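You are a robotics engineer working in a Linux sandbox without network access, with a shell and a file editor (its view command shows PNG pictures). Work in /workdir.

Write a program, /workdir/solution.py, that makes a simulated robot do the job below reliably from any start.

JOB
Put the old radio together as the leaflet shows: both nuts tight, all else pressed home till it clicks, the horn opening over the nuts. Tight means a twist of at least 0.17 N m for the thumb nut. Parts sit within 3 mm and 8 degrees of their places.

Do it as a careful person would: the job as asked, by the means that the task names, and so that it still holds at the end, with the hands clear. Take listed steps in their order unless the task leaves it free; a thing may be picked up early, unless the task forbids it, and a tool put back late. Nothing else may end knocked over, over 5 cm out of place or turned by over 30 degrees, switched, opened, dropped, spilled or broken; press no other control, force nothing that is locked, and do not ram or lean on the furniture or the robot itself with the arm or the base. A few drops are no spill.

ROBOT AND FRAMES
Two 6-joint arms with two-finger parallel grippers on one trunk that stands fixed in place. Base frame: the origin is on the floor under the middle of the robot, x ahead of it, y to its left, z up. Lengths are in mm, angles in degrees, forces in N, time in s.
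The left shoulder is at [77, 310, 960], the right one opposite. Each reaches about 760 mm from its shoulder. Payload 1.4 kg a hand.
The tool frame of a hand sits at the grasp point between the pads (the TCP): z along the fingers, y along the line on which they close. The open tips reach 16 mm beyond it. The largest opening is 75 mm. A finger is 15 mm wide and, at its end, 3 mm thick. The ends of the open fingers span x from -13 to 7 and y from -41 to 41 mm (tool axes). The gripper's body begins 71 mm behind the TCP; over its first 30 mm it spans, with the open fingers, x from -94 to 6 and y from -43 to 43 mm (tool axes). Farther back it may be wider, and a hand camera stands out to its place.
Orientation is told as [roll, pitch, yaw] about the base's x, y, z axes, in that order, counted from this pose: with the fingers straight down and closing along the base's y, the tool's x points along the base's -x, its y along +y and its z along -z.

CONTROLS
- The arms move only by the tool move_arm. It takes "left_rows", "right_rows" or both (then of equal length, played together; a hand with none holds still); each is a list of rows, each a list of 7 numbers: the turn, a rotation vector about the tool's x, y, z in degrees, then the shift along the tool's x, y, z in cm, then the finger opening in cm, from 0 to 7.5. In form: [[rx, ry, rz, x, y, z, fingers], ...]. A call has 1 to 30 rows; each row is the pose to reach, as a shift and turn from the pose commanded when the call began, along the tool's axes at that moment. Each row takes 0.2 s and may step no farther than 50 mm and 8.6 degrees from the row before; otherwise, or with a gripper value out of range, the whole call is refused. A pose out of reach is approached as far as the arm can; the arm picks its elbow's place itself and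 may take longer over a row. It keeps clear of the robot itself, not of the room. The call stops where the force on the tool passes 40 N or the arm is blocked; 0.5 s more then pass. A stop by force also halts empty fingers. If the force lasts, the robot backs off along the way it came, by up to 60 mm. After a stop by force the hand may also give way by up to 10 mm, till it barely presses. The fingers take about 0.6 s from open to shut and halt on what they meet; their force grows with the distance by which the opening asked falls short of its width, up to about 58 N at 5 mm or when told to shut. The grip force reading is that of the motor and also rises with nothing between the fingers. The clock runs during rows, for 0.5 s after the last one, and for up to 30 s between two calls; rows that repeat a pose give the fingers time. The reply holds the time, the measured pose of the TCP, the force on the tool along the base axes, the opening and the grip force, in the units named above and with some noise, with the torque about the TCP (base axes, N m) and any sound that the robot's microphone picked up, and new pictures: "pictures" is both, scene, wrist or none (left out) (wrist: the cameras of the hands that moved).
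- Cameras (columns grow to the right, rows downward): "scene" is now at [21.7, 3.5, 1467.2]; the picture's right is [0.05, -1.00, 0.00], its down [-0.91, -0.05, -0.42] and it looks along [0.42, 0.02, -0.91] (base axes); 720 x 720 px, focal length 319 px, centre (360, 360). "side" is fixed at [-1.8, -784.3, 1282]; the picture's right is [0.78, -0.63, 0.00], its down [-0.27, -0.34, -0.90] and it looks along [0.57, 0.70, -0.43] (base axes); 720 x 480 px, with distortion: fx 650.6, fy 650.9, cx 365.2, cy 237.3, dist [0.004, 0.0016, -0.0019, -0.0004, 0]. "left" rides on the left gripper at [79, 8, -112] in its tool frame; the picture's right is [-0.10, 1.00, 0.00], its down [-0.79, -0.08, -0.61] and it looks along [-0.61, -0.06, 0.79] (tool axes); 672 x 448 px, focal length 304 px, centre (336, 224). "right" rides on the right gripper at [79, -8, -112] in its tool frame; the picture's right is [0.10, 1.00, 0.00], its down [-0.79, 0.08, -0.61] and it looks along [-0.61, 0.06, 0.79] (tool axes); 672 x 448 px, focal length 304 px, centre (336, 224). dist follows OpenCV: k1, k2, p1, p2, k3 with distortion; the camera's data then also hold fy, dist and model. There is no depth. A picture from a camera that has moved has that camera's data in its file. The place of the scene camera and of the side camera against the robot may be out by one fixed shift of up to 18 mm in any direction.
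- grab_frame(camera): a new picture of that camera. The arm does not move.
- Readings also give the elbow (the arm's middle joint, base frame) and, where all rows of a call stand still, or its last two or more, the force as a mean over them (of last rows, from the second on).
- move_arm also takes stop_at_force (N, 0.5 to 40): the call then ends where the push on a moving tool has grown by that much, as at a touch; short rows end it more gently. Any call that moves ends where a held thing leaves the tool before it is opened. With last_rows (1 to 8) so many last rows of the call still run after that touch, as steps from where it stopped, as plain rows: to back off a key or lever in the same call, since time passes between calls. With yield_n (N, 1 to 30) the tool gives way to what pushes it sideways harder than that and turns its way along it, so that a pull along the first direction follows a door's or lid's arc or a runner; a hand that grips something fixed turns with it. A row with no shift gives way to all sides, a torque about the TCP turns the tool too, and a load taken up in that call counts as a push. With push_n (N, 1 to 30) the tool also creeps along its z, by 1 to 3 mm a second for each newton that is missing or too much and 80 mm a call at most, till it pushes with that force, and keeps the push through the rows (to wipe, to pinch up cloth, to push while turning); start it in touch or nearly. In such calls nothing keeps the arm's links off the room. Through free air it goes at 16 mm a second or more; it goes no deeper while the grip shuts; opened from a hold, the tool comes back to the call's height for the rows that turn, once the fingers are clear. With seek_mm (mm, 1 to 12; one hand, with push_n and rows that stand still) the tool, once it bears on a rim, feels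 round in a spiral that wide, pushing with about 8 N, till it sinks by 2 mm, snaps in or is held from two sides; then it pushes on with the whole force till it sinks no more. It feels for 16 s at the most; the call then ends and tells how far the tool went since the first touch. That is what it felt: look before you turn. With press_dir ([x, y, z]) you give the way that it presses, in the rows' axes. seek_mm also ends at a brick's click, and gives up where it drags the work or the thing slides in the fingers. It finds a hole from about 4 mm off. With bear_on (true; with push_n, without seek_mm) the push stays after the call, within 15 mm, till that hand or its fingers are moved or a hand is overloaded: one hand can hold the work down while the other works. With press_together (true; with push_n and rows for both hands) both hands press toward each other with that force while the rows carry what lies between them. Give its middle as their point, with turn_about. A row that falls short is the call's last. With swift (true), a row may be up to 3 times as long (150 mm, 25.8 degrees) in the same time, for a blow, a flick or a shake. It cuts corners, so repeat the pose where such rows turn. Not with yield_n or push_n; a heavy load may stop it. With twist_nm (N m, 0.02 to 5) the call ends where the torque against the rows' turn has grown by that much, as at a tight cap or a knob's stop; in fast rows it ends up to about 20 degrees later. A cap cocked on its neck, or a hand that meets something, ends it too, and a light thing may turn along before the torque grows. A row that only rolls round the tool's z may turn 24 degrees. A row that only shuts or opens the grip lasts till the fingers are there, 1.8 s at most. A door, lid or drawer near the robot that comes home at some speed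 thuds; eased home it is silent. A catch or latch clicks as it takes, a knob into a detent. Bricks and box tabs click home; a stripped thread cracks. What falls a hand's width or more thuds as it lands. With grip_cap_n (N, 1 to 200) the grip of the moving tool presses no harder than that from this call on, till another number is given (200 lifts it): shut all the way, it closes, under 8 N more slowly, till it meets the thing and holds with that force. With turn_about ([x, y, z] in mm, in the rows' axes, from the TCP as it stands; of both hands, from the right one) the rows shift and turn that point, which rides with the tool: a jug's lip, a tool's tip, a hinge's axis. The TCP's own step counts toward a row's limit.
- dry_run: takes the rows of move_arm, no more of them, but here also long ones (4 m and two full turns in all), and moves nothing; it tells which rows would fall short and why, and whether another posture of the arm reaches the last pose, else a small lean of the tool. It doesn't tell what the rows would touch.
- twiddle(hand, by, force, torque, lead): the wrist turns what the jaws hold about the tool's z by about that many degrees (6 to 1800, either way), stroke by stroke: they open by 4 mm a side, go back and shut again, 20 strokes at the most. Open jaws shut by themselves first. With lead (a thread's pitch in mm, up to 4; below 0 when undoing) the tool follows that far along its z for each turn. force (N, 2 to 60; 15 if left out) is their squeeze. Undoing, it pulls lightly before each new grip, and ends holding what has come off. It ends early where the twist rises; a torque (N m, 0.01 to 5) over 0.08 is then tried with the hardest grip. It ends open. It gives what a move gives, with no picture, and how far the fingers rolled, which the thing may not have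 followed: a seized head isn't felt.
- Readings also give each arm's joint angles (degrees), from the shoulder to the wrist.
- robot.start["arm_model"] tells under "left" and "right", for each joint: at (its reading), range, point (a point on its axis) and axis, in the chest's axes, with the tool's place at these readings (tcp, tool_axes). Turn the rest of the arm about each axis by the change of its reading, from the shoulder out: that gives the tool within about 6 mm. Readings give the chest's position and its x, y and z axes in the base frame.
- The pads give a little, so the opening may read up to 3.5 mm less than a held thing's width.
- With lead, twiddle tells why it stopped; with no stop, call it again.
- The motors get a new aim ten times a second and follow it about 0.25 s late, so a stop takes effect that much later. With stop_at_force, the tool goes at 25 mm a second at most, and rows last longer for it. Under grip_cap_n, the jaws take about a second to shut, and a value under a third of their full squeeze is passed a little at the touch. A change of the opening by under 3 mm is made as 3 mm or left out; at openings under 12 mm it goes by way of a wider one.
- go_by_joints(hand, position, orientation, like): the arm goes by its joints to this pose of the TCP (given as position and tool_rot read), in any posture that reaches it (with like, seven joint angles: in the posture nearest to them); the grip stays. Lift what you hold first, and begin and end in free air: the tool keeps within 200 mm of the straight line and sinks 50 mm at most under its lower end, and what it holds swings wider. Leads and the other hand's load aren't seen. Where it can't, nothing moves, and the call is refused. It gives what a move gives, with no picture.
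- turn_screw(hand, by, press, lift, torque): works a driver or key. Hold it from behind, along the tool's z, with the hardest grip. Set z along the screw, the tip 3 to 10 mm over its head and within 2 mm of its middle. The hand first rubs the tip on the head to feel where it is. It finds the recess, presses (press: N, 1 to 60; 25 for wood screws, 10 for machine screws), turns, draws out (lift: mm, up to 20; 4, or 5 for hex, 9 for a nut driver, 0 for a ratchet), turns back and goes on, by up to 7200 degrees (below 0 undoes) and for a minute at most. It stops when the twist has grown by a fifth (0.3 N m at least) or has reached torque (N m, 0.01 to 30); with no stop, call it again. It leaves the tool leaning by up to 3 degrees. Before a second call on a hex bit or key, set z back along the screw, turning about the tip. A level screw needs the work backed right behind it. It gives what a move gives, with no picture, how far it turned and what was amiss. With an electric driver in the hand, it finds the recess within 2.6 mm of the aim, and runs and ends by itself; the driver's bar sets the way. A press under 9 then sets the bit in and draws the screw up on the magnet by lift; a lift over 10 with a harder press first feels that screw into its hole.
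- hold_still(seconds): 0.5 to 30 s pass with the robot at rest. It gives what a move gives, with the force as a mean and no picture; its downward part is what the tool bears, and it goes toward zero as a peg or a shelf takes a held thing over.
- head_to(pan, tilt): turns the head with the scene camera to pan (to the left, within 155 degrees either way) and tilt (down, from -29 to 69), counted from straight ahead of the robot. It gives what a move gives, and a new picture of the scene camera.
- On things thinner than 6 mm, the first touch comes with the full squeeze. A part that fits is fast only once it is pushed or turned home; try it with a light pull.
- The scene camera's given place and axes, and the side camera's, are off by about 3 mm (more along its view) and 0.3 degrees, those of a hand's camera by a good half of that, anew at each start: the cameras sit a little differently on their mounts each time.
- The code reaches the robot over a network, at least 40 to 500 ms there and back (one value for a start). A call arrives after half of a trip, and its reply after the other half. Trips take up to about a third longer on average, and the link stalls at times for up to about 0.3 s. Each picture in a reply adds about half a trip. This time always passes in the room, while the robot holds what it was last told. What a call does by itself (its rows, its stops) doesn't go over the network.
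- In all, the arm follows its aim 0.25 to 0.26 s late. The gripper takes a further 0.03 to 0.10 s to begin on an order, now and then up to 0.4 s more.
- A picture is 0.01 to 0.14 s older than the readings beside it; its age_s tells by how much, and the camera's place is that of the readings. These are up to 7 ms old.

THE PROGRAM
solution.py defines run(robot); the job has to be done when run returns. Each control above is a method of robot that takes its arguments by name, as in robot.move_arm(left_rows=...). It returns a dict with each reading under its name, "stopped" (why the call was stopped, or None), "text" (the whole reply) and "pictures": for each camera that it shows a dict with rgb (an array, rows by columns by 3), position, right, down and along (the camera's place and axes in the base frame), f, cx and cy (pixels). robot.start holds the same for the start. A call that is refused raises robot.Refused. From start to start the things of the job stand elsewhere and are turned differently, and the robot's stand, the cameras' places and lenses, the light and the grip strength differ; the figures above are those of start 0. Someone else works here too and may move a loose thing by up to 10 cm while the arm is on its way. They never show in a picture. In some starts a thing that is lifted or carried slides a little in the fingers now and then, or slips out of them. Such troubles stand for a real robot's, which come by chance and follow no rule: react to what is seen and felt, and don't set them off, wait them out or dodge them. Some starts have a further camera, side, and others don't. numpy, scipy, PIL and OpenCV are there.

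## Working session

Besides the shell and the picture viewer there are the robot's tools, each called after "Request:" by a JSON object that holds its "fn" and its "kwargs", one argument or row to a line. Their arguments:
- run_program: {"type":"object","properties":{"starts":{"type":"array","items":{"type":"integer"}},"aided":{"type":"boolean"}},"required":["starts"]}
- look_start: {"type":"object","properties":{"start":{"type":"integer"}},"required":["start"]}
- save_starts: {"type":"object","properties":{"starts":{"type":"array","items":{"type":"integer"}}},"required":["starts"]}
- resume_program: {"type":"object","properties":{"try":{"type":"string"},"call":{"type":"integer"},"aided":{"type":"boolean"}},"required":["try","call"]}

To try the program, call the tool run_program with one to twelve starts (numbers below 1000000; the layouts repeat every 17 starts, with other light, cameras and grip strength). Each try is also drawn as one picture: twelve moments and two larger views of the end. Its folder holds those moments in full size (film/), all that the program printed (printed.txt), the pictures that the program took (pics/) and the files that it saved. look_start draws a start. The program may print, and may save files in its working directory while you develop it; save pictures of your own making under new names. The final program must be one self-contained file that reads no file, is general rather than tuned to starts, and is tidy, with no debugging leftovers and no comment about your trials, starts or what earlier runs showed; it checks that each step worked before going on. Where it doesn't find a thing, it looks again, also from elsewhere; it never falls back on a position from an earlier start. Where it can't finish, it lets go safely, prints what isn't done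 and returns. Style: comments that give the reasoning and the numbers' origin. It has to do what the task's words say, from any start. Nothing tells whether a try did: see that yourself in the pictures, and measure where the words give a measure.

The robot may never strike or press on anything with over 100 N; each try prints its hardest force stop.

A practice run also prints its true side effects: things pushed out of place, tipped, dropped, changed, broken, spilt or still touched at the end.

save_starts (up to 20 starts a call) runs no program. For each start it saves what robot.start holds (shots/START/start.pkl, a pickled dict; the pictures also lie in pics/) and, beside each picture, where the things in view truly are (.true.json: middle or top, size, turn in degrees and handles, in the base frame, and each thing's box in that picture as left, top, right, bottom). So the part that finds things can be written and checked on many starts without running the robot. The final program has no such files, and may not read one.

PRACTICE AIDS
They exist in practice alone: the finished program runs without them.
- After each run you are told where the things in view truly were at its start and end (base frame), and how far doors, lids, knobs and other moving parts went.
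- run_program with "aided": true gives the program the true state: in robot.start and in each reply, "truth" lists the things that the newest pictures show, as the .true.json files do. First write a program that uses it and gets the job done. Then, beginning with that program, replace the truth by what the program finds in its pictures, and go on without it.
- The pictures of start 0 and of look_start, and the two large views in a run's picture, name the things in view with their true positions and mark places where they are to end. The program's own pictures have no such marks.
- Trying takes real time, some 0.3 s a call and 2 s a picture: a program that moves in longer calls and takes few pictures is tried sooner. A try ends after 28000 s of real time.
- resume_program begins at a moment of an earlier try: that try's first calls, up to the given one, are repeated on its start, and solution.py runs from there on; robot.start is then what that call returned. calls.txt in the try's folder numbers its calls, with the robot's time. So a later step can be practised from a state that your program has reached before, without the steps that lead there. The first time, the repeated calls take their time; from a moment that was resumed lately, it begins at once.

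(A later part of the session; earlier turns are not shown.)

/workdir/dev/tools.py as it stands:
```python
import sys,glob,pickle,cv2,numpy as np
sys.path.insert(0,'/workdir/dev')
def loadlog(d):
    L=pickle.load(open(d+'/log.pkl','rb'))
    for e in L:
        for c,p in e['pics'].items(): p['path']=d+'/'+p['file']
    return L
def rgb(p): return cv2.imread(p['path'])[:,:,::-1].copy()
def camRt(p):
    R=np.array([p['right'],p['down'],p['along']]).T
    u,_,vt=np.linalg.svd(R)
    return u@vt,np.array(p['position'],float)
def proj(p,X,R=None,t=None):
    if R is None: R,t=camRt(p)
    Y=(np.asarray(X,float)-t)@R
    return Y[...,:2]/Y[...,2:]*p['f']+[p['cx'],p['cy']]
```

View /workdir/v/a.png

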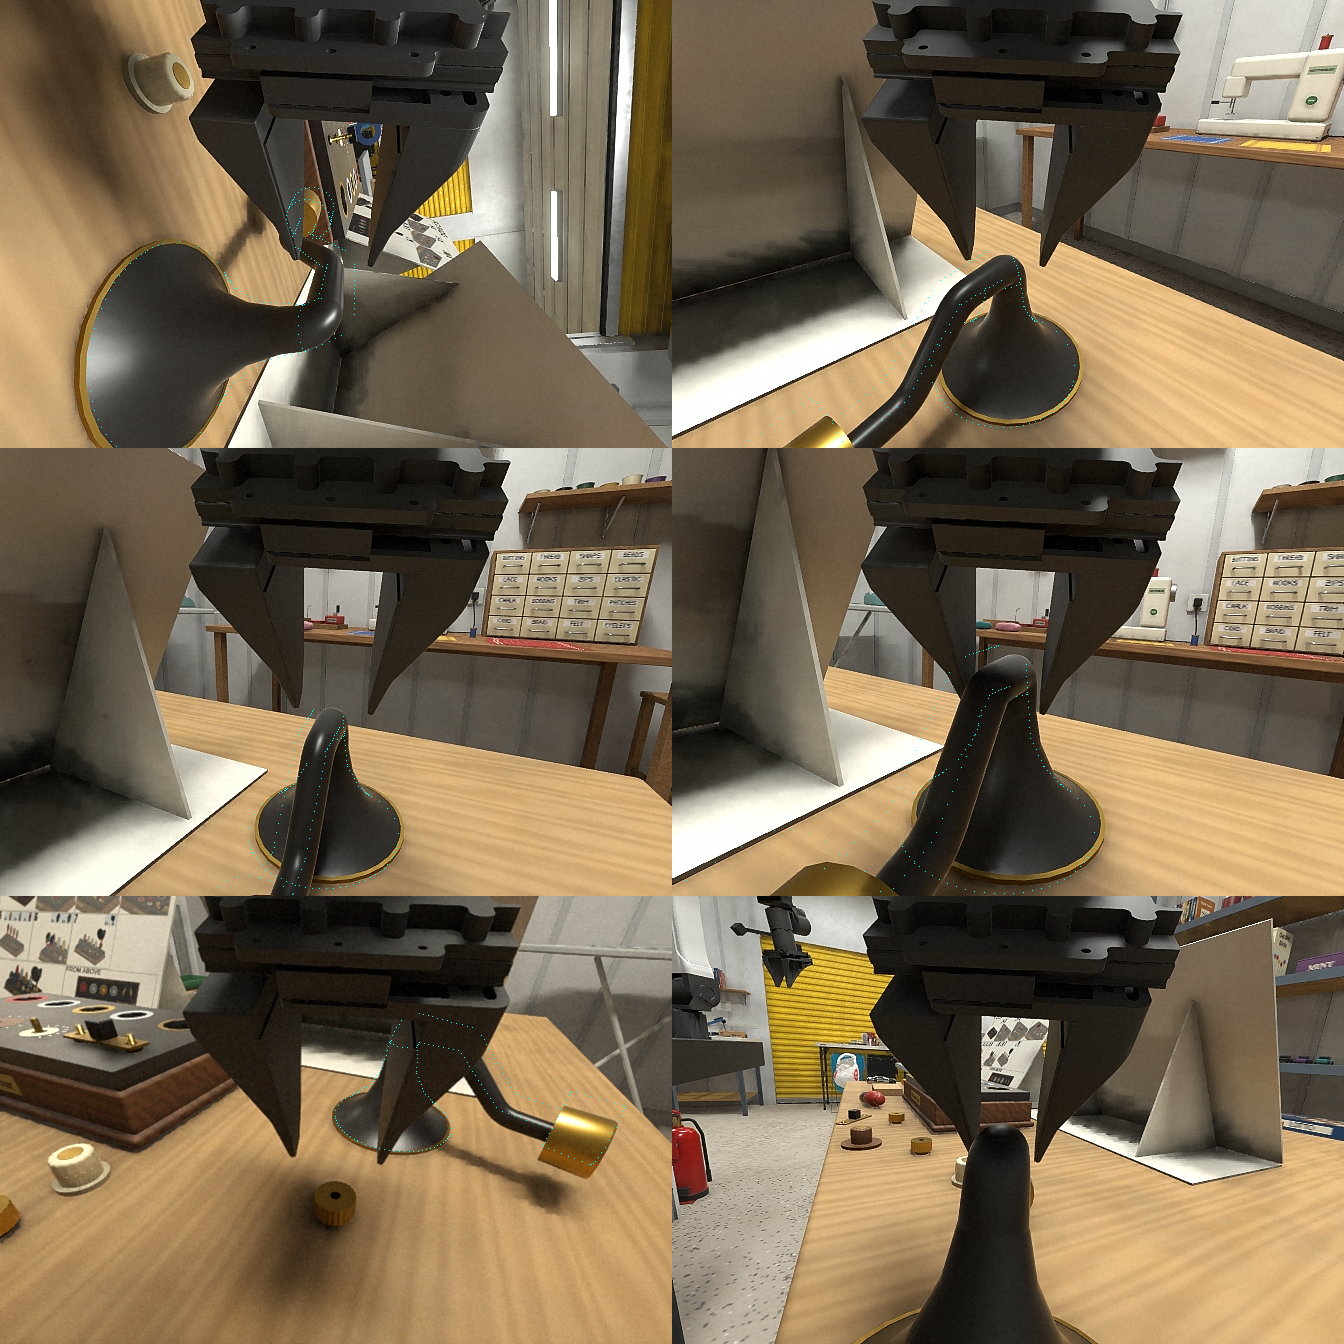

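```bash
cd /workdir; cat dev/shapefit.py | head -70; cat dev/partviews.py | head -30
```

```text
import sys;sys.path.insert(0,'/workdir/dev')
from tools import *
exec(open('/workdir/src/a_geometry.py').read())
np.set_printoptions(precision=2,suppress=True,linewidth=160)
Shape.quick_distance=Shape.distance
PV=pickle.load(open('dev/pv.pkl','rb'))
for v in PV: v['t']=v['t']+[0,0,7]
def samp(im,uv):
    return cv2.remap(im,uv.astype(np.float32),None,cv2.INTER_LINEAR,borderMode=cv2.BORDER_CONSTANT)
def valve(p): return Shape().lathe([(0,0,BLACK),(p[0],0,BLACK),(p[0],p[1],RED),(p[2],p[1]+.01,RED),(p[3],p[4],RED),(p[3],p[5],RED),(p[6],p[7],RED),(p[6],p[8],RED),(p[9],p[10],RED),(0,p[11],RED)]).done()
def coil(p):
    s=Shape().block((-p[0],-p[1],p[2]),(p[0],p[1],p[3]),BLACK,1.5).lathe([(p[4],-p[6],BLUE),(p[5],-p[6],BLUE),(p[5],p[6],BLUE),(p[4],p[6],BLUE)],shift([0,0,p[7]])@turn(Y,90))
    for y in(-p[8],p[8]): s.lathe([(0,0,BRASS),(p[9]*.7,.6,BRASS),(p[9],2,BRASS),(p[9],p[2]+1,BRASS),(0,p[2]+1,BRASS)],shift([0,y,0]))
    return s.done()
def link(p):
    s=Shape().block((-p[0],-p[1],0),(p[0],p[1],p[2]),BRASS).block((-p[3],-p[4],p[2]),(p[3],p[4],p[5]),BLACK,1.5)
    for x in(-p[6],p[6]): s.circle(shift([x,0,0]),p[7],p[2])
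    return s.done()
def nut(p): return Shape().lathe([(0,0,BRASS),(6,0,BRASS),(6,p[1],BRASS),(p[0],p[1],BRASS),(p[0],p[2],BRASS),(p[3],p[2],BLACK),(0,p[2],BLACK)]).done()
def knob(p): return Shape().lathe([(0,0,CREAM),(p[0],0,CREAM),(p[0],p[1],CREAM),(p[2],p[1]+1,CREAM),(p[2],p[3],CREAM),(p[4],p[5],CREAM),(p[6],p[5],BRASS),(0,p[5],BRASS)]).done()
def horn(p):
    s=Shape(2).lathe([(0,0,BRASS),(p[0],0,BRASS),(p[0],p[1],BRASS),(0,p[1],BRASS)])
    s.pipe([(0,0,p[1],p[2]),(0,0,p[3],p[4]),(p[5],0,p[6],p[7]),(p[8],0,p[9],p[10]),(p[11],0,p[12],p[13])],BLACK)
    s.lathe([(0,p[11],BLACK),(p[13],p[11],BLACK),(p[14],5,BLACK),(p[15],25,BLACK),(p[16],40,BLACK),(p[17],p[18]-1,BLACK),(p[17],p[18],BLACK),(0,p[18],BLACK)],shift([0,0,p[12]])@turn(Y,90))
    return s.done()
def studs(p):
    s=Shape()
    for y in p[:2]: s.lathe([(0,0,BRASS),(p[3],0,BRASS),(p[3],1,BRASS),(p[3]-1.5,p[4],BRASS),(p[5],p[4],BRASS),(p[5],p[6]-1,BRASS),(p[5]-1,p[6],BRASS),(0,p[6],BRASS)],shift([p[2],y,0]))
    return s.done()
def place(c,yaw,rest,mid): return shift(c)@turn(Z,yaw)@rest@shift(-np.array(mid,float))
JOBS={'valve':(valve,[13,22,12.3,16.5,40,58,11,70,81,7,86,87],[(i,place(PV[i]['pos'],y,turn(X,-85),(0,0,43.5))) for i,y in((0,100+90),(1,190),(8,52+90),(9,38+90))]),
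 'coil':(coil,[8,16,11,27,14,25.5,7.5,50.5,9,2],[(i,place(PV[i]['pos'],y+180,turn(Y,90),(0,0,38))) for i,y in((2,-26),(3,-26),(4,-26),(5,-26),(6,90),(7,90))]),
 'link':(link,[38,9,2,8,7,18,29,4],[(i,place(PV[i]['pos'],-28,pose(),(0,0,9))) for i in(11,12,13,14)]),
 'nut':(nut,[12.3,4,17,3],[(i,place(PV[i]['pos'],0,pose(),(0,0,8))) for i in(15,16)]),
 'cream':(knob,[16,2,12,21,10,23,7],[(i,place(PV[i]['pos'],0,pose(),(0,0,11))) for i in(17,18)]),
 'brown':(knob,[24,2,12,21,10,23,7],[(i,place(PV[i]['pos'],0,pose(),(0,0,11))) for i in(19,)]),
 'horn':(horn,[20,27,6.9,58,7.5,-35.5,95,9,-35,137,11,-22,147,12,15,26,41,55,52],[(i,place(PV[i]['pos'],180,turn(Y,90),(3,0,101))) for i in(23,24,25)]),
 'studs':(studs,[-89,-147,-41,7,3,3,13],[(20,shift([535,10,804]))])}
def pj(v,P):
    Q=(P-v['t'])@v['R'];return Q[:,:2]/Q[:,2:]*v['p']['f']+[335.5,223.5]
def edges(v,s,T):
    P,N=s.edges(carry(inv(T),v['t']));P=carry(T,P);n=unit((N@T[:3,:3].T@v['R'])[:,:2]);return P,n
def meas(v,uv,n,sig):
    s=np.arange(-3*sig-1,3*sig+1.1,.5);Q=uv[:,None]+s[None,:,None]*n[:,None];c=samp(v['im'],Q)
    d=c[:,2:]-c[:,:-2];m=d.mean(2,keepdims=True);g=np.sqrt(m[...,0]**2+4*((d-m)**2).mean(2))/(c.mean((1,2))[:,None]+20);s=s[1:-1]
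    w=(g**2/(g.max(1,keepdims=True)**2+.03**2))**2*np.exp(-.5*(s/sig)**2)
    ok=(c.min((1,2))>0)
    return (w*s).sum(1)/(w.sum(1)+1e-9),np.clip(w.max(1),0,1)*ok
def draw(v,s,T):
    P,n=edges(v,s,T);uv=pj(v,P);lo=np.maximum(uv.min(0)-12,0).astype(int);hi=(uv.max(0)+12).astype(int);im=rgb(v['p'])[lo[1]:hi[1],lo[0]:hi[0]]
    k=min(460/im.shape[1],300/im.shape[0]);im=cv2.resize(im,None,fx=k,fy=k,interpolation=cv2.INTER_CUBIC)
    for a in (uv-lo+.5)*k-.5: cv2.circle(im,(int(round(a[0])),int(round(a[1]))),1,(0,255,255),-1)
    o=np.zeros((300,460,3),np.uint8);o[:im.shape[0],:im.shape[1]]=im[:300,:460][::-1,::-1];return o
ims=[]
for name in sys.argv[1:]:
    f,p0,obs=JOBS[name];p=np.array(p0,float);Ts=[T for i,T in obs];vs=[PV[i] for i,T in obs]
    for v in vs: v['im']=cv2.GaussianBlur(rgb(v['p']).astype(np.float32),(0,0),.6)+.01
    # pose alone first: image shift search
    s=f(p)
    for k,v in enumerate(vs):
        P,n=edges(v,s,Ts[k]);uv=pj(v,P);G=grid(np.arange(-16,17,1.5),np.arange(-16,17,1.5));sc=[]
        for g in G:
            a=samp(v['im'],(uv+g+n)[None]);b=samp(v['im'],(uv+g-n)[None]);sc.append((np.clip(np.linalg.norm(a-b,axis=2),0,40)*(np.minimum(a,b).min(2)>0)).sum())
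        g=G[np.argmax(sc)];dep=((P.mean(0)-v['t'])@v['R'])[2];v['R']=v['R']@turn(np.degrees(np.array([g[1],-g[0],0])/304.4))[:3,:3] if 0 else v['R'];d=(pj(v,P+v['R'][:,0])-uv).mean(0)[0],(pj(v,P+v['R'][:,1])-uv).mean(0)[1]
        Ts[k]=shift(v['R'][:,0]*g[0]/d[0]+v['R'][:,1]*g[1]/d[1])@Ts[k]
    T0=[T.copy() for T in Ts];xs=np.zeros((len(vs),6))
    for it,sig in enumerate([2,2,1.5,1.5,1.2,1,1,1,1,1,.8,.8,.8,.8]):
        s=f(p);n_p=len(p);H=np.zeros((n_p+6*len(vs),)*2);b=np.zeros(len(H));ss=[f(p+.05*e) for e in np.eye(n_p)] if it>1 else []
        for k,v in enumerate(vs):
            T=Ts[k];P,n=edges(v,s,T);uv=pj(v,P);off,w=meas(v,uv,n,sig);J=np.zeros((len(P),len(H)));c=carry(T,s.middle)
from cabfit import *
import cabfit
V0,F=pickle.load(open('dev/cab.pkl','rb'))
cab=np.array([535,10,797.])
W=views('runs/005_start10',cab)
for v in W: v['fit']=fit(v['p'],rgb(v['p']).astype(np.float32),v['free'],v['R0'],v['t0'],F)
W=[v for v in W if v['fit'] and v['fit']['nf']>=7]+[v for v in V0 if v['d'][-2:]=='10' and v['fit'] and v['fit']['nf']>=7]
def cam(h,e,a):
    Rt=from_rpy(e[h+'_tool_rot']);q=ik(h,np.array(e[h+'_position']),Rt)[0];p,R=fk(h,q+a[:6])
    M0=np.array([[-.098*SIDE[h],.9952,0],[-.7868,-.0773*SIDE[h],-.6124],[-.6094,-.0603*SIDE[h],.7906]]).T
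    u,_,vt=np.linalg.svd(M0)
    return R@u@vt@rv(a[9:12]),p+R@(np.array([79,7.7*SIDE[h],-112.3])+a[6:9])+a[12:15]
cal={}
for h in SIDE:
    def res(a):
        r=[]
        for v in W:
            if v['h']==h: R,t=cam(h,v['e'],a);r+=[vr(v['fit']['R']@R.T)*5,v['fit']['t']+cab-t]
        return np.r_[np.concatenate(r),a[6:9]/2,a[9:12]/.2,a[12:15]/2]
    o=least_squares(res,np.zeros(15),loss='soft_l1');cal[h]=o.x;print(h,o.x,np.median(np.abs(o.fun)))
names='silver silver green green green green blue blue gold red coilsock link link link link nut nut cream cream brown studs shafts sock horn horn horn'.split()
pos=dict(silver=[435,439,757],green=[393,157,748],blue=[489,301,748],gold=[599,271,757],red=[588,376,757],coilsock=[494,130,797],link=[415,-233,749],nut=[413,-324,748],cream=[339,-320,751],brown=[526,-380,751],studs=[494,-110,805],shafts=[494,12,805],sock=[577,-100,797],horn=[580,-263,789])
PV=[]
for n,e in zip(names,[e for e in loadlog('runs/005_start10') if e['tag']=='part']):
    h=e['hand'];R,t=cam(h,e,cal[h]);PV.append(dict(name=n,h=h,p=e['pics'][h],R=R,t=t,pos=np.array(pos[n],float),e=e))
pickle.dump(PV,open('dev/pv.pkl','wb'))
```

```bash
cd /workdir; ls; ls dev src runs; wc -l src/*.py
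```

```text
dev
pics
runs
shots
solution.py
src
start0
v
dev:
base.py
benches.pkl
build.sh
cab.pkl
cab2.pkl
cabfit.py
colours.pkl
ex2.py
ex_common.py
kin0.py
kinfit.py
kinfit2.py
kinfit3.py
lib.py
mock.py
mont.py
par.py
partviews.py
pv.pkl
pvshow.py
replay.py
shapefit.py
t1.py
t10.py
t11.py
t12.py
t13.py
t14.py
t15.py
t2.py
t3.py
t4.py
t5.py
t6.py
t7.py
t8.py
t9.py
tools.py
x1.py
x2.py
x3.py

runs:
002_start16
003_start16
004_start10
004_start13
004_start15
005_start10
006_start17
006_start18
006_start19
006_start20
006_start21
006_start22
006_start23
006_start24
006_start25
007_start25
007_start26
007_start28
007_start29
007_start31
007_start33
008_start5
008_start8
009_start5
009_start8
010_start5
010_start8
011_start8
012_start0
012_start3
012_start5
012_start8

src:
a_geometry.py
b_models.py
c_vision.py
d_arm.py
e_bench.py
f_plan.py
g_work.py
z_debug.py
  270 src/a_geometry.py
  188 src/b_models.py
  259 src/c_vision.py
  253 src/d_arm.py
  286 src/e_bench.py
  227 src/f_plan.py
  194 src/g_work.py
   95 src/z_debug.py
 1772 total
```

```bash
cd /workdir; cat src/a_geometry.py src/b_models.py
```

```text
import copy
import itertools

import cv2
import numpy as np
from numpy.lib.stride_tricks import sliding_window_view
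from scipy import ndimage
from scipy.optimize import least_squares
from scipy.spatial import ConvexHull
from scipy.spatial.transform import Rotation

# ---------------------------------------------------------------------------------------------
# Poses. All are 4 x 4 matrices (or stacks of them), in mm and degrees.
# ---------------------------------------------------------------------------------------------

X, Y, Z = np.eye(3)


def unit(v):
    return v / (np.linalg.norm(v, axis=-1, keepdims=True) + 1e-12)


def pose(rot=None, at=(0, 0, 0)):
    rot, at = np.eye(3) if rot is None else np.asarray(rot), np.asarray(at, float)
    T = np.zeros(np.broadcast_shapes(rot.shape[:-2], at.shape[:-1]) + (4, 4))
    T[..., :3, :3], T[..., :3, 3], T[..., 3, 3] = rot, at, 1
    return T


def shift(v):
    return pose(at=v)


def turn(axis, degrees=1.0, about=(0, 0, 0)):
    """A turn by the rotation vector axis * degrees that leaves the point `about` in place."""
    vector = np.radians(np.asarray(degrees, float)[..., None] * axis)
    rot = Rotation.from_rotvec(vector.reshape(-1, 3)).as_matrix().reshape(vector.shape + (3,))
    return pose(rot, about - rot @ np.asarray(about, float))


def turn_of(T):
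    rot = T[..., :3, :3]
    vector = Rotation.from_matrix(rot.reshape(-1, 3, 3)).as_rotvec(degrees=True)
    return vector.reshape(rot.shape[:-1])


def inv(T):
    back = np.swapaxes(T[..., :3, :3], -1, -2)
    return pose(back, -(back @ T[..., :3, 3:])[..., 0])


def carry(T, points):
    """Points (n x 3, or one point) given in the frame T, in T's parent frame."""
    points = np.asarray(points, float)
    if points.ndim == 1:
        return T[..., :3, :3] @ points + T[..., :3, 3]
    return points @ np.swapaxes(T[..., :3, :3], -1, -2) + T[..., None, :3, 3]


def swing(a, b, about=(0, 0, 0)):
    """The shortest turn that takes direction a to direction b."""
    axis = np.cross(a, b)
    return turn(unit(axis), np.degrees(np.arctan2(np.linalg.norm(axis), a @ b)), about)


def angle(a, b):
    return np.degrees(np.arccos(np.clip((unit(a) * unit(b)).sum(-1), -1, 1)))


def line(A, B, step=8.0, turn_step=4.0):
    """Poses on the straight way from A (left out) to B."""
    way, vector = B[:3, 3] - A[:3, 3], turn_of(B @ inv(A))
    n = int(np.ceil(max(np.linalg.norm(way) / step, np.linalg.norm(vector) / turn_step, 1e-6)))
    share = np.arange(1, n + 1) / n
    return pose(turn(vector, share)[:, :3, :3] @ A[:3, :3], A[:3, 3] + share[:, None] * way)


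def grid(*axes):
    return np.array(list(itertools.product(*axes)), float)


def spaced(low, high, step):
    return np.linspace(low, high, int(np.ceil((high - low) / step)) + 1)


# ---------------------------------------------------------------------------------------------
# Shapes. One description of a thing serves to find it in pictures and to keep clear of it.
# ---------------------------------------------------------------------------------------------

WOOD, BRASS, BLACK, CHROME, RED, GREEN, BLUE, BROWN, CREAM, WHITE, PANEL, PINE = range(12)


class Shape:
    """A union of lathed solids, blocks and pipes.

    skin:    surface points with their colours.
    hoops:   circles on curved faces (centre, axis, radius, radial and axial part of the
             normal), from which the outline for any viewpoint follows.
    creases: points on sharp or painted edges (point, tangent, the normals on either side).
    """

    def __init__(self, fine=1.0):
        self.fine = fine
        self.skin, self.hoops, self.creases, self.solids = [], [], [], []

    def _circle(self, T, r, z, step):
        a = np.linspace(0, 2 * np.pi, max(8, int(2 * np.pi * r / step)), endpoint=False)
        out = np.c_[np.cos(a), np.sin(a), 0 * a] @ T[:3, :3].T
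        return T[:3, 3] + z * T[:3, 2] + r * out, out

    def _paint(self, points, colour):
        self.skin.append(np.c_[points, np.full(len(points), colour)])

    def circle(self, T, r, z, one=(0, 1), other=(0, 1)):
        points, out = self._circle(T, r, z, 2 * self.fine)
        normals = [n[0] * out + n[1] * T[:3, 2] for n in (one, other)]
        self.creases.append(np.hstack([points, np.cross(T[:3, 2], out), *normals]))
        return self

    def ring(self, centre, inner, outer, colour):
        """A ring painted on a level face."""
        for skin in self.skin:
            r = np.linalg.norm(skin[:, :3] - centre, axis=1)
            skin[(inner <= r) & (r <= outer), 3] = colour
        for r in (inner, outer):
            if r:
                self.circle(shift(centre), r, 0)
        return self

    def lathe(self, profile, T=pose()):
        """profile: (radius, height, colour of the face that begins there), anticlockwise."""
        corners = np.array([p[:2] for p in profile], float)
        sides = np.roll(corners, -1, 0) - corners
        normals = unit(np.c_[sides[:, 1], -sides[:, 0]])
        for i, (corner, side, normal) in enumerate(zip(corners, sides, normals)):
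            if corner[0] == 0 and side[0] == 0:
                continue
            n = int(np.ceil(np.linalg.norm(side) / self.fine))
            for k, (r, z) in enumerate(corner + (np.arange(n)[:, None] + 0.5) / n * side):
                self._paint(self._circle(T, r, z, self.fine)[0], profile[i][2])
                if normal[0] > 0.05 and k % 2 == 0:
                    self.hoops.append([np.r_[T[:3, 3] + z * T[:3, 2], T[:3, 2], r, normal]])
            before = normals[i - 1]
            sharp = before[0] * normal[1] - before[1] * normal[0] > 0.8
            if corner[0] > 0 and (sharp or profile[i][2] != profile[i - 1][2]):
                self.circle(T, *corner, before, normal)
            elif corner[0] > 0 and before[0] * normal[1] - before[1] * normal[0] > 0:
                # A gentle bend is an outline only where the view grazes it.
                for share in np.arange(0.1, 1, 0.1):
                    self.hoops.append([np.r_[T[:3, 3] + corner[1] * T[:3, 2], T[:3, 2], corner[0],
                                             unit(before + share * (normal - before))]])

        def distance(points):
            p = carry(inv(T), points)
            p = np.c_[np.hypot(p[:, 0], p[:, 1]), p[:, 2]]
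            near, inside = np.full(len(p), np.inf), np.zeros(len(p), bool)
            for corner, side in zip(corners, sides):
                if corner[0] == 0 and side[0] == 0:
                    continue
                d = p - corner
                along = np.clip(d @ side / (side @ side), 0, 1)
                near = np.minimum(near, np.hypot(*(d - along[:, None] * side).T))
                if side[1]:
                    share = d[:, 1] / side[1]
                    level = (d[:, 1] >= 0) != (d[:, 1] >= side[1])
                    inside ^= level & (d[:, 0] < share * side[0])
            return np.where(inside, -near, near)

        self.solids.append(distance)
        return self

    def block(self, low, high, colour, rounded=0.0, edged=True):
        low, high = np.array(low, float), np.array(high, float)
        for k, side in itertools.product(range(3), (low, high)):
            self._paint(grid(*[[side[i]] if i == k else spaced(low[i], high[i], self.fine)
                               for i in range(3)]), colour)
        low, high = low + rounded, high - rounded
        for k, a, b in itertools.product(range(3), (-1, 1), (-1, 1)):
            tangent, one, other = np.roll(np.eye(3), -k, 0) * [[1], [a], [b]]
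            half = (high - low) / 2
            points = (low + high) / 2 + (one + other) * half
            points = points + spaced(-half[k], half[k], 2 * self.fine)[:, None] * tangent
            store, rest = ((self.hoops, [tangent, (rounded, 1, 0)]) if rounded
                           else (self.creases, [tangent, one, other]))
            if edged:
                store.append(np.c_[points, np.tile(np.ravel(rest), (len(points), 1))])

        def distance(points):
            d = np.maximum(low - points, points - high)
            return np.linalg.norm(np.maximum(d, 0), axis=1) + np.minimum(d.max(1), 0) - rounded

        self.solids.append(distance)
        return self

    def pipe(self, knots, colour):
        """knots: (x, y, z, radius) along its middle line."""
        knots, balls = np.array(knots, float), []
        for a, b in zip(knots, knots[1:]):
            length, axis = np.linalg.norm(b[:3] - a[:3]), unit(b[:3] - a[:3])
            for k, along in enumerate(spaced(0, length, self.fine)):
                ball = a + (b - a) * along / length
                self._paint(self._circle(shift(ball[:3]) @ swing(Z, axis), ball[3], 0,
                                         self.fine)[0], colour)
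                if k % 2 == 0:
                    balls.append(ball)
                    self.hoops.append([np.r_[ball[:3], axis, ball[3], 1, (a[3] - b[3]) / length]])

        def distance(points):
            near = np.full(len(points), np.inf)
            for ball in balls:
                near = np.minimum(near, np.linalg.norm(points - ball[:3], axis=1) - ball[3])
            return near

        self.solids.append(distance)
        return self

    def done(self):
        skin = np.vstack(self.skin)
        skin = skin[self.distance(skin[:, :3]) > -0.3]
        self.points, self.colours = skin[:, :3], skin[:, 3].astype(int)
        self.normals = unit(np.stack([self.distance(self.points + d) - self.distance(self.points - d)
                                      for d in 0.2 * np.eye(3)], 1))
        self.hoops = np.vstack(self.hoops or [np.zeros((0, 9))])
        self.creases = np.vstack(self.creases or [np.zeros((0, 12))])
        self.low, self.high = self.points.min(0), self.points.max(0)
        self.middle = (self.low + self.high) / 2
        self.radius = np.linalg.norm(self.points - self.middle, axis=1).max()
        cells = np.floor(self.points / (6 * self.fine))
        self.sparse = self.points[np.unique(cells, axis=0, return_index=True)[1]]
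        self.table = None
        return self

    def distance(self, points):
        return np.min([solid(points) for solid in self.solids], 0)

    def quick_distance(self, points):
        """The same from a table that reaches 24 mm round the shape; farther out a lower bound."""
        step, origin = 1.5 * self.fine, self.low - 24
        if self.table is None:
            axes = [np.arange(a, b + 24 + step, step) for a, b in zip(origin, self.high)]
            cells = np.stack(np.meshgrid(*axes, indexing="ij"), -1)
            self.table = self.distance(cells.reshape(-1, 3)).reshape(cells.shape[:3])
        index = (points - origin) / step
        inside = np.clip(index, 0, np.array(self.table.shape) - 1)
        near = ndimage.map_coordinates(self.table, inside.T, order=1)
        beyond = np.linalg.norm(index - inside, axis=1) * step
        return np.where(beyond > 0, np.hypot(near, beyond), near)

    def edges(self, eye):
        """The edge points seen from `eye`, each with the normal of its plane through the eye."""
        centre, axis, (r, radial, axial) = self.hoops[:, :3], self.hoops[:, 3:6], self.hoops[:, 6:].T
        up = ((eye - centre) * axis).sum(1)
        level = eye - centre - up[:, None] * axis
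        cos = (r - axial * up / radial) / (np.linalg.norm(level, axis=1) + 1e-9)
        some, sin = np.abs(cos) < 1, np.sqrt(np.clip(1 - cos ** 2, 0, 1))
        points, normals = [], []
        for side in (-1, 1):
            out = cos[:, None] * unit(level) + side * sin[:, None] * np.cross(axis, unit(level))
            points.append((centre + r[:, None] * out)[some])
            normals.append((radial[:, None] * out + axial[:, None] * axis)[some])
        point, tangent, one, other = np.split(self.creases, 4, 1)
        ray = unit(eye - point)
        facing = np.maximum((ray * one).sum(1), (ray * other).sum(1)) > 0.03
        points.append(point[facing])
        normals.append(np.cross(tangent, ray)[facing])
        points, normals = np.vstack(points), np.vstack(normals)
        depths = np.r_[0, np.geomspace(1.5, 2 * self.radius, 12)]
        rays = points[:, None] + depths[:, None] * unit(eye - points)[:, None]
        seen = self.quick_distance(rays.reshape(-1, 3)).reshape(len(points), -1).min(1) > -0.45
        return points[seen], normals[seen]


# ---------------------------------------------------------------------------------------------
# The radio. Its sizes were measured in hand-camera pictures.
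# The cabinet's frame lies in the middle of its panel: x toward the valves, y toward the coils.
# A part's frame lies at the end that goes in first, with z along the way that it comes out.
# ---------------------------------------------------------------------------------------------

PANEL_HEIGHT = 64
VALVE_SOCKETS = [(42, 135), (42, 75), (42, 15), (42, -45)]
HORN_SOCKET = (40, -122)
COIL_SOCKETS = [(-42, 140), (-42, 92)]
DIALS = [(-42, 35), (-42, -30)]
STUDS = [(-42, -88.4), (-42, -146.4)]


def cabinet_shape():
    shape = Shape(2).block((-80, -170, -12), (80, 170, 0), PANEL)
    shape.block((-89, -179, -PANEL_HEIGHT), (89, 179, -12), BROWN, edged=False)
    for at, colour in zip(VALVE_SOCKETS, (RED, WHITE, BRASS, WHITE)):
        shape.ring((*at, 0), 13.6, 21.2, colour)
    shape.ring((*HORN_SOCKET, 0), 21, 26.2, BRASS)
    for ((x, y), colour), pin in itertools.product(zip(COIL_SOCKETS, (GREEN, BLUE)), (-9, 9)):
        shape.ring((x + pin, y, 0), 2.7, 7.6, colour)
    for at, radius, colour in zip(DIALS, (22.1, 14.2), (BROWN, CREAM)):
        shape.ring((*at, 0), 0, radius, colour)
    for at in DIALS:
        shape.lathe([(0, 0, BRASS), (3, 0, BRASS), (3, 12, BRASS), (0, 13, BRASS)], shift((*at, 0)))
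    for at in STUDS:
        shape.lathe([(r, z, BRASS) for r, z in [(0, 0), (7, 0), (7, 2.8), (5.8, 4), (3, 4), (3, 14.3),
                                                (0, 15)]], shift((*at, 0)))
    return shape.done()


def holder_shape():
    """Its top is hardly lighter than the table, so its shaded sides and its holes must tell."""
    shape = Shape(2).block((-35, -60, 0), (35, 60, 20), PINE)
    for skin in shape.skin:
        skin[skin[:, 2] < 19, 3] = BROWN
    for x, y in grid((-12, 12), (-24, 24)):
        shape.ring((x, y, 20), 0, 3, BROWN)
    return shape.done()


def link_shape():
    shape = Shape().block((-38, -8.9, 0), (38, 8.9, 2), BRASS)
    shape.block((-7.9, -6.9, 2), (7.9, 6.9, 17.6), BLACK, rounded=1.5)
    return shape.ring((-29, 0, 2), 0, 4, BLACK).ring((29, 0, 2), 0, 4, BLACK).done()


def nut_shape():
    return Shape().lathe([(0, 0, BRASS), (6, 0, BRASS), (6, 5, BRASS), (12.3, 5, BRASS),
                          (12.3, 17, BRASS), (3, 17, BLACK), (0, 17, BLACK)]).done()


def knob_shape(skirt, colour):
    return Shape().lathe([(0, 0, colour), (skirt, 0, colour), (skirt, 2.7, colour),
                          (12.4, 3.5, colour), (12.4, 20.3, colour), (11, 23, colour),
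                          (7, 23, BRASS), (0, 23, BRASS)]).done()


def valve_shape(colour):
    bulb = [(12.3, 22.4), (16.5, 40), (16.5, 57.6), (10.8, 69.3), (10.8, 81.5), (7, 86.2), (0, 87)]
    return Shape().lathe([(0, 0, BLACK), (12.8, 0, BLACK), (12.8, 22.3, colour)]
                         + [(r, z, colour) for r, z in bulb]).done()


def coil_shape(colour):
    shape = Shape().block((-8, -16, 11.5), (8, 16, 27.4), BLACK, rounded=1.5)
    shape.lathe([(14, -7, colour), (25.5, -7, colour), (25.5, 7, colour), (14, 7, colour)],
                shift((0, 0, 51)) @ turn(Y, 90))
    for y in (-9, 9):
        shape.lathe([(0, 0, BRASS), (1.4, 0.6, BRASS), (2, 2, BRASS), (2, 12.5, BRASS),
                     (0, 12.5, BRASS)], shift((0, y, 0)))
    return shape.done()


def horn_shape():
    """The bell opens along x."""
    shape = Shape(2).lathe([(0, 0, BRASS), (19.6, 0, BRASS), (19.6, 26.4, BRASS), (0, 26.4, BRASS)])
    shape.pipe([(0, 0, 26, 6.8), (0, 0, 58, 7.2), (-36, 0, 96, 8.7), (-36, 0, 141, 10.7),
                (-21, 0, 147, 11.4)], BLACK)
    bell = shift((0, 0, 147)) @ turn(Y, 90)
    shape.lathe([(0, -21, BLACK), (11.4, -21, BLACK), (15.3, 5, BLACK), (26.6, 25, BLACK),
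                 (41.5, 40, BLACK), (55, 51, BLACK), (0, 51, BLACK)], bell)
    return shape.circle(bell, 55, 51.2, (1, 0), (0, 1)).done()


def pinches(width, middle, closing, in_tool=(0, 0, 4), cost=0.0):
    """The grips that close along `closing` on the part's point `middle`, from every side.

    That point comes to lie at `in_tool`. Each row: the tool's pose in the part, width, cost.
    """
    frame = shift(middle) @ swing(Y, unit(np.array(closing) + [1e-6, 0, 0]))
    tools = frame @ turn(Y, np.arange(0, 360, 10)) @ shift(-np.array(in_tool))
    return [(T, width, cost) for T in tools]


def around(axis, start, degrees):
    return [carry(turn(axis, d), start) for d in degrees]


class Kind:
    """A sort of part: its shape, how it may lie on the table and how it may be gripped.

    fold:  how many turns about its z leave it looking the same (24 stands for round).
    downs: for each way that it may lie, roughly which of its directions points down. The first
           so many are `usual`; the others come only from a fall.
    """

    def __init__(self, name, shape, colour, fold, downs, grips=(), usual=1):
        self.name, self.shape, self.colour, self.round = name, shape, colour, fold == 24
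        self.spins, self.usual = turn(Z, np.arange(fold) * 360 / fold), usual
        faces = ConvexHull(shape.points).equations
        self.rests = []
        for down in downs:
            # It settles on the face of its hull that lies that way from its middle.
            depth = -(faces[:, :3] @ shape.middle + faces[:, 3])
            face = np.argmax(faces[:, :3] @ np.array(down, float) / depth)
            tilt = swing(unit(faces[face, :3] + [1e-6, 0, 0]), -Z)
            self.rests.append(shift(depth[face] * Z) @ tilt @ shift(-shape.middle))
        if grips:
            self.grips, self.widths, self.costs = map(np.array, zip(*grips))

    def lying(self, at, step, rests=None):
        """Its poses on the table at `at`, turned in steps of so many degrees."""
        poses = []
        for rest in self.rests if rests is None else rests:
            span = 360 / len(self.spins) if abs(rest[2, 2]) > 0.99 else 360
            poses += list(shift(at) @ turn(Z, np.arange(0, span, step)) @ rest)
        return np.array(poses)


# Low parts are taken with the very tips, so that these stay 3 mm clear of what lies below.
TIPS = (2, 0, 9)


def valve_kind(name, colour):
    grips = (pinches(33, (0, 0, 49), Y) + pinches(21.6, (0, 0, 77), Y, TIPS, 1.5)
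             + pinches(25.6, (0, 0, 11), Y, TIPS, 1.0))
    return Kind(name, valve_shape(colour), colour, 24, [(1, 0, -0.5), -Z], grips, 2)


def knob_kind(name, skirt, colour):
    return Kind(name, knob_shape(skirt, colour), colour, 24, [-Z, Z, X],
                pinches(24.8, (0, 0, 14), Y, TIPS))


def coil_kind(name, colour):
    grips = pinches(16, (0, 0, 21), X, TIPS, 0.5) + pinches(14, (0, 0, 70), X, cost=0.5)
    grips += pinches(32, (0, 0, 18), Y, (2, 0, 12), 0.5)
    for slant in (-40, -20, 0, 20, 40):
        grips += pinches(51, (0, 0, 51), carry(turn(X, slant), Y), (2, 0, 12), abs(slant) / 60)
    return Kind(name, coil_shape(colour), colour, 2, [X, Y], grips)


def horn_kind():
    grips = []
    for closing in around(Z, Y, range(0, 360, 15)):
        grips += pinches(14, (0, 0, 44), closing, (-2, 0, 2))
        grips += pinches(19.5, (-36, 0, 118), closing, (-4, 0, -2), 1.0)
    for closing in around(X, Y, range(0, 360, 15)):
        grips += pinches(26, (-12, 0, 147), closing, (-2, 0, 2), 1.5)
    return Kind("horn", horn_shape(), BLACK, 1, [(1, 0, 0.4), (-0.03, 0, -1), Y, -Y], grips, 2)


CABINET = cabinet_shape()
HOLDER = Kind("coil holder", holder_shape(), BROWN, 2, [-Z])
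LINK = Kind("link", link_shape(), BRASS, 2, [-Z, Y, (0.3, 0, 1)],
            pinches(13.8, (0, 0, 12.5), Y, TIPS) + pinches(15.8, (0, 0, 12.5), X, TIPS))
NUT = Kind("thumb nut", nut_shape(), BRASS, 24, [-Z, Z, (1, 0, 0.1)],
           pinches(24.6, (0, 0, 12), Y, TIPS))
BROWN_KNOB, CREAM_KNOB = knob_kind("brown knob", 24, BROWN), knob_kind("cream knob", 16, CREAM)
RED_VALVE, GOLD_VALVE = valve_kind("red valve", RED), valve_kind("gold valve", BRASS)
SILVER_VALVE = valve_kind("silver valve", CHROME)
GREEN_COIL, BLUE_COIL = coil_kind("green coil", GREEN), coil_kind("blue coil", BLUE)
HORN = horn_kind()
PARTS = [LINK, NUT, NUT, BROWN_KNOB, CREAM_KNOB, RED_VALVE, SILVER_VALVE, GOLD_VALVE, SILVER_VALVE,
         GREEN_COIL, BLUE_COIL, HORN]


# Where each of these goes, in the leaflet's order: its socket, how far above the panel its lower
# end sits when home and when it first meets rim or pin, and its turn about the upright.
SEATS = ([(np.mean(STUDS, 0), 4, 15, 90)] + [(at, 6, 15, 0) for at in STUDS]
         + [(at, 0, 13, 0) for at in DIALS] + [(at, -15, 0, 0) for at in VALVE_SOCKETS]
         + [(at, -11.5, 0, 90) for at in COIL_SOCKETS] + [(HORN_SOCKET, -20, 0, 180)])
DEPTHS = [meets - home for _, home, meets, _ in SEATS]
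SEATS = [shift((*at, home)) @ turn(Z, degrees) for at, home, _, degrees in SEATS]
```

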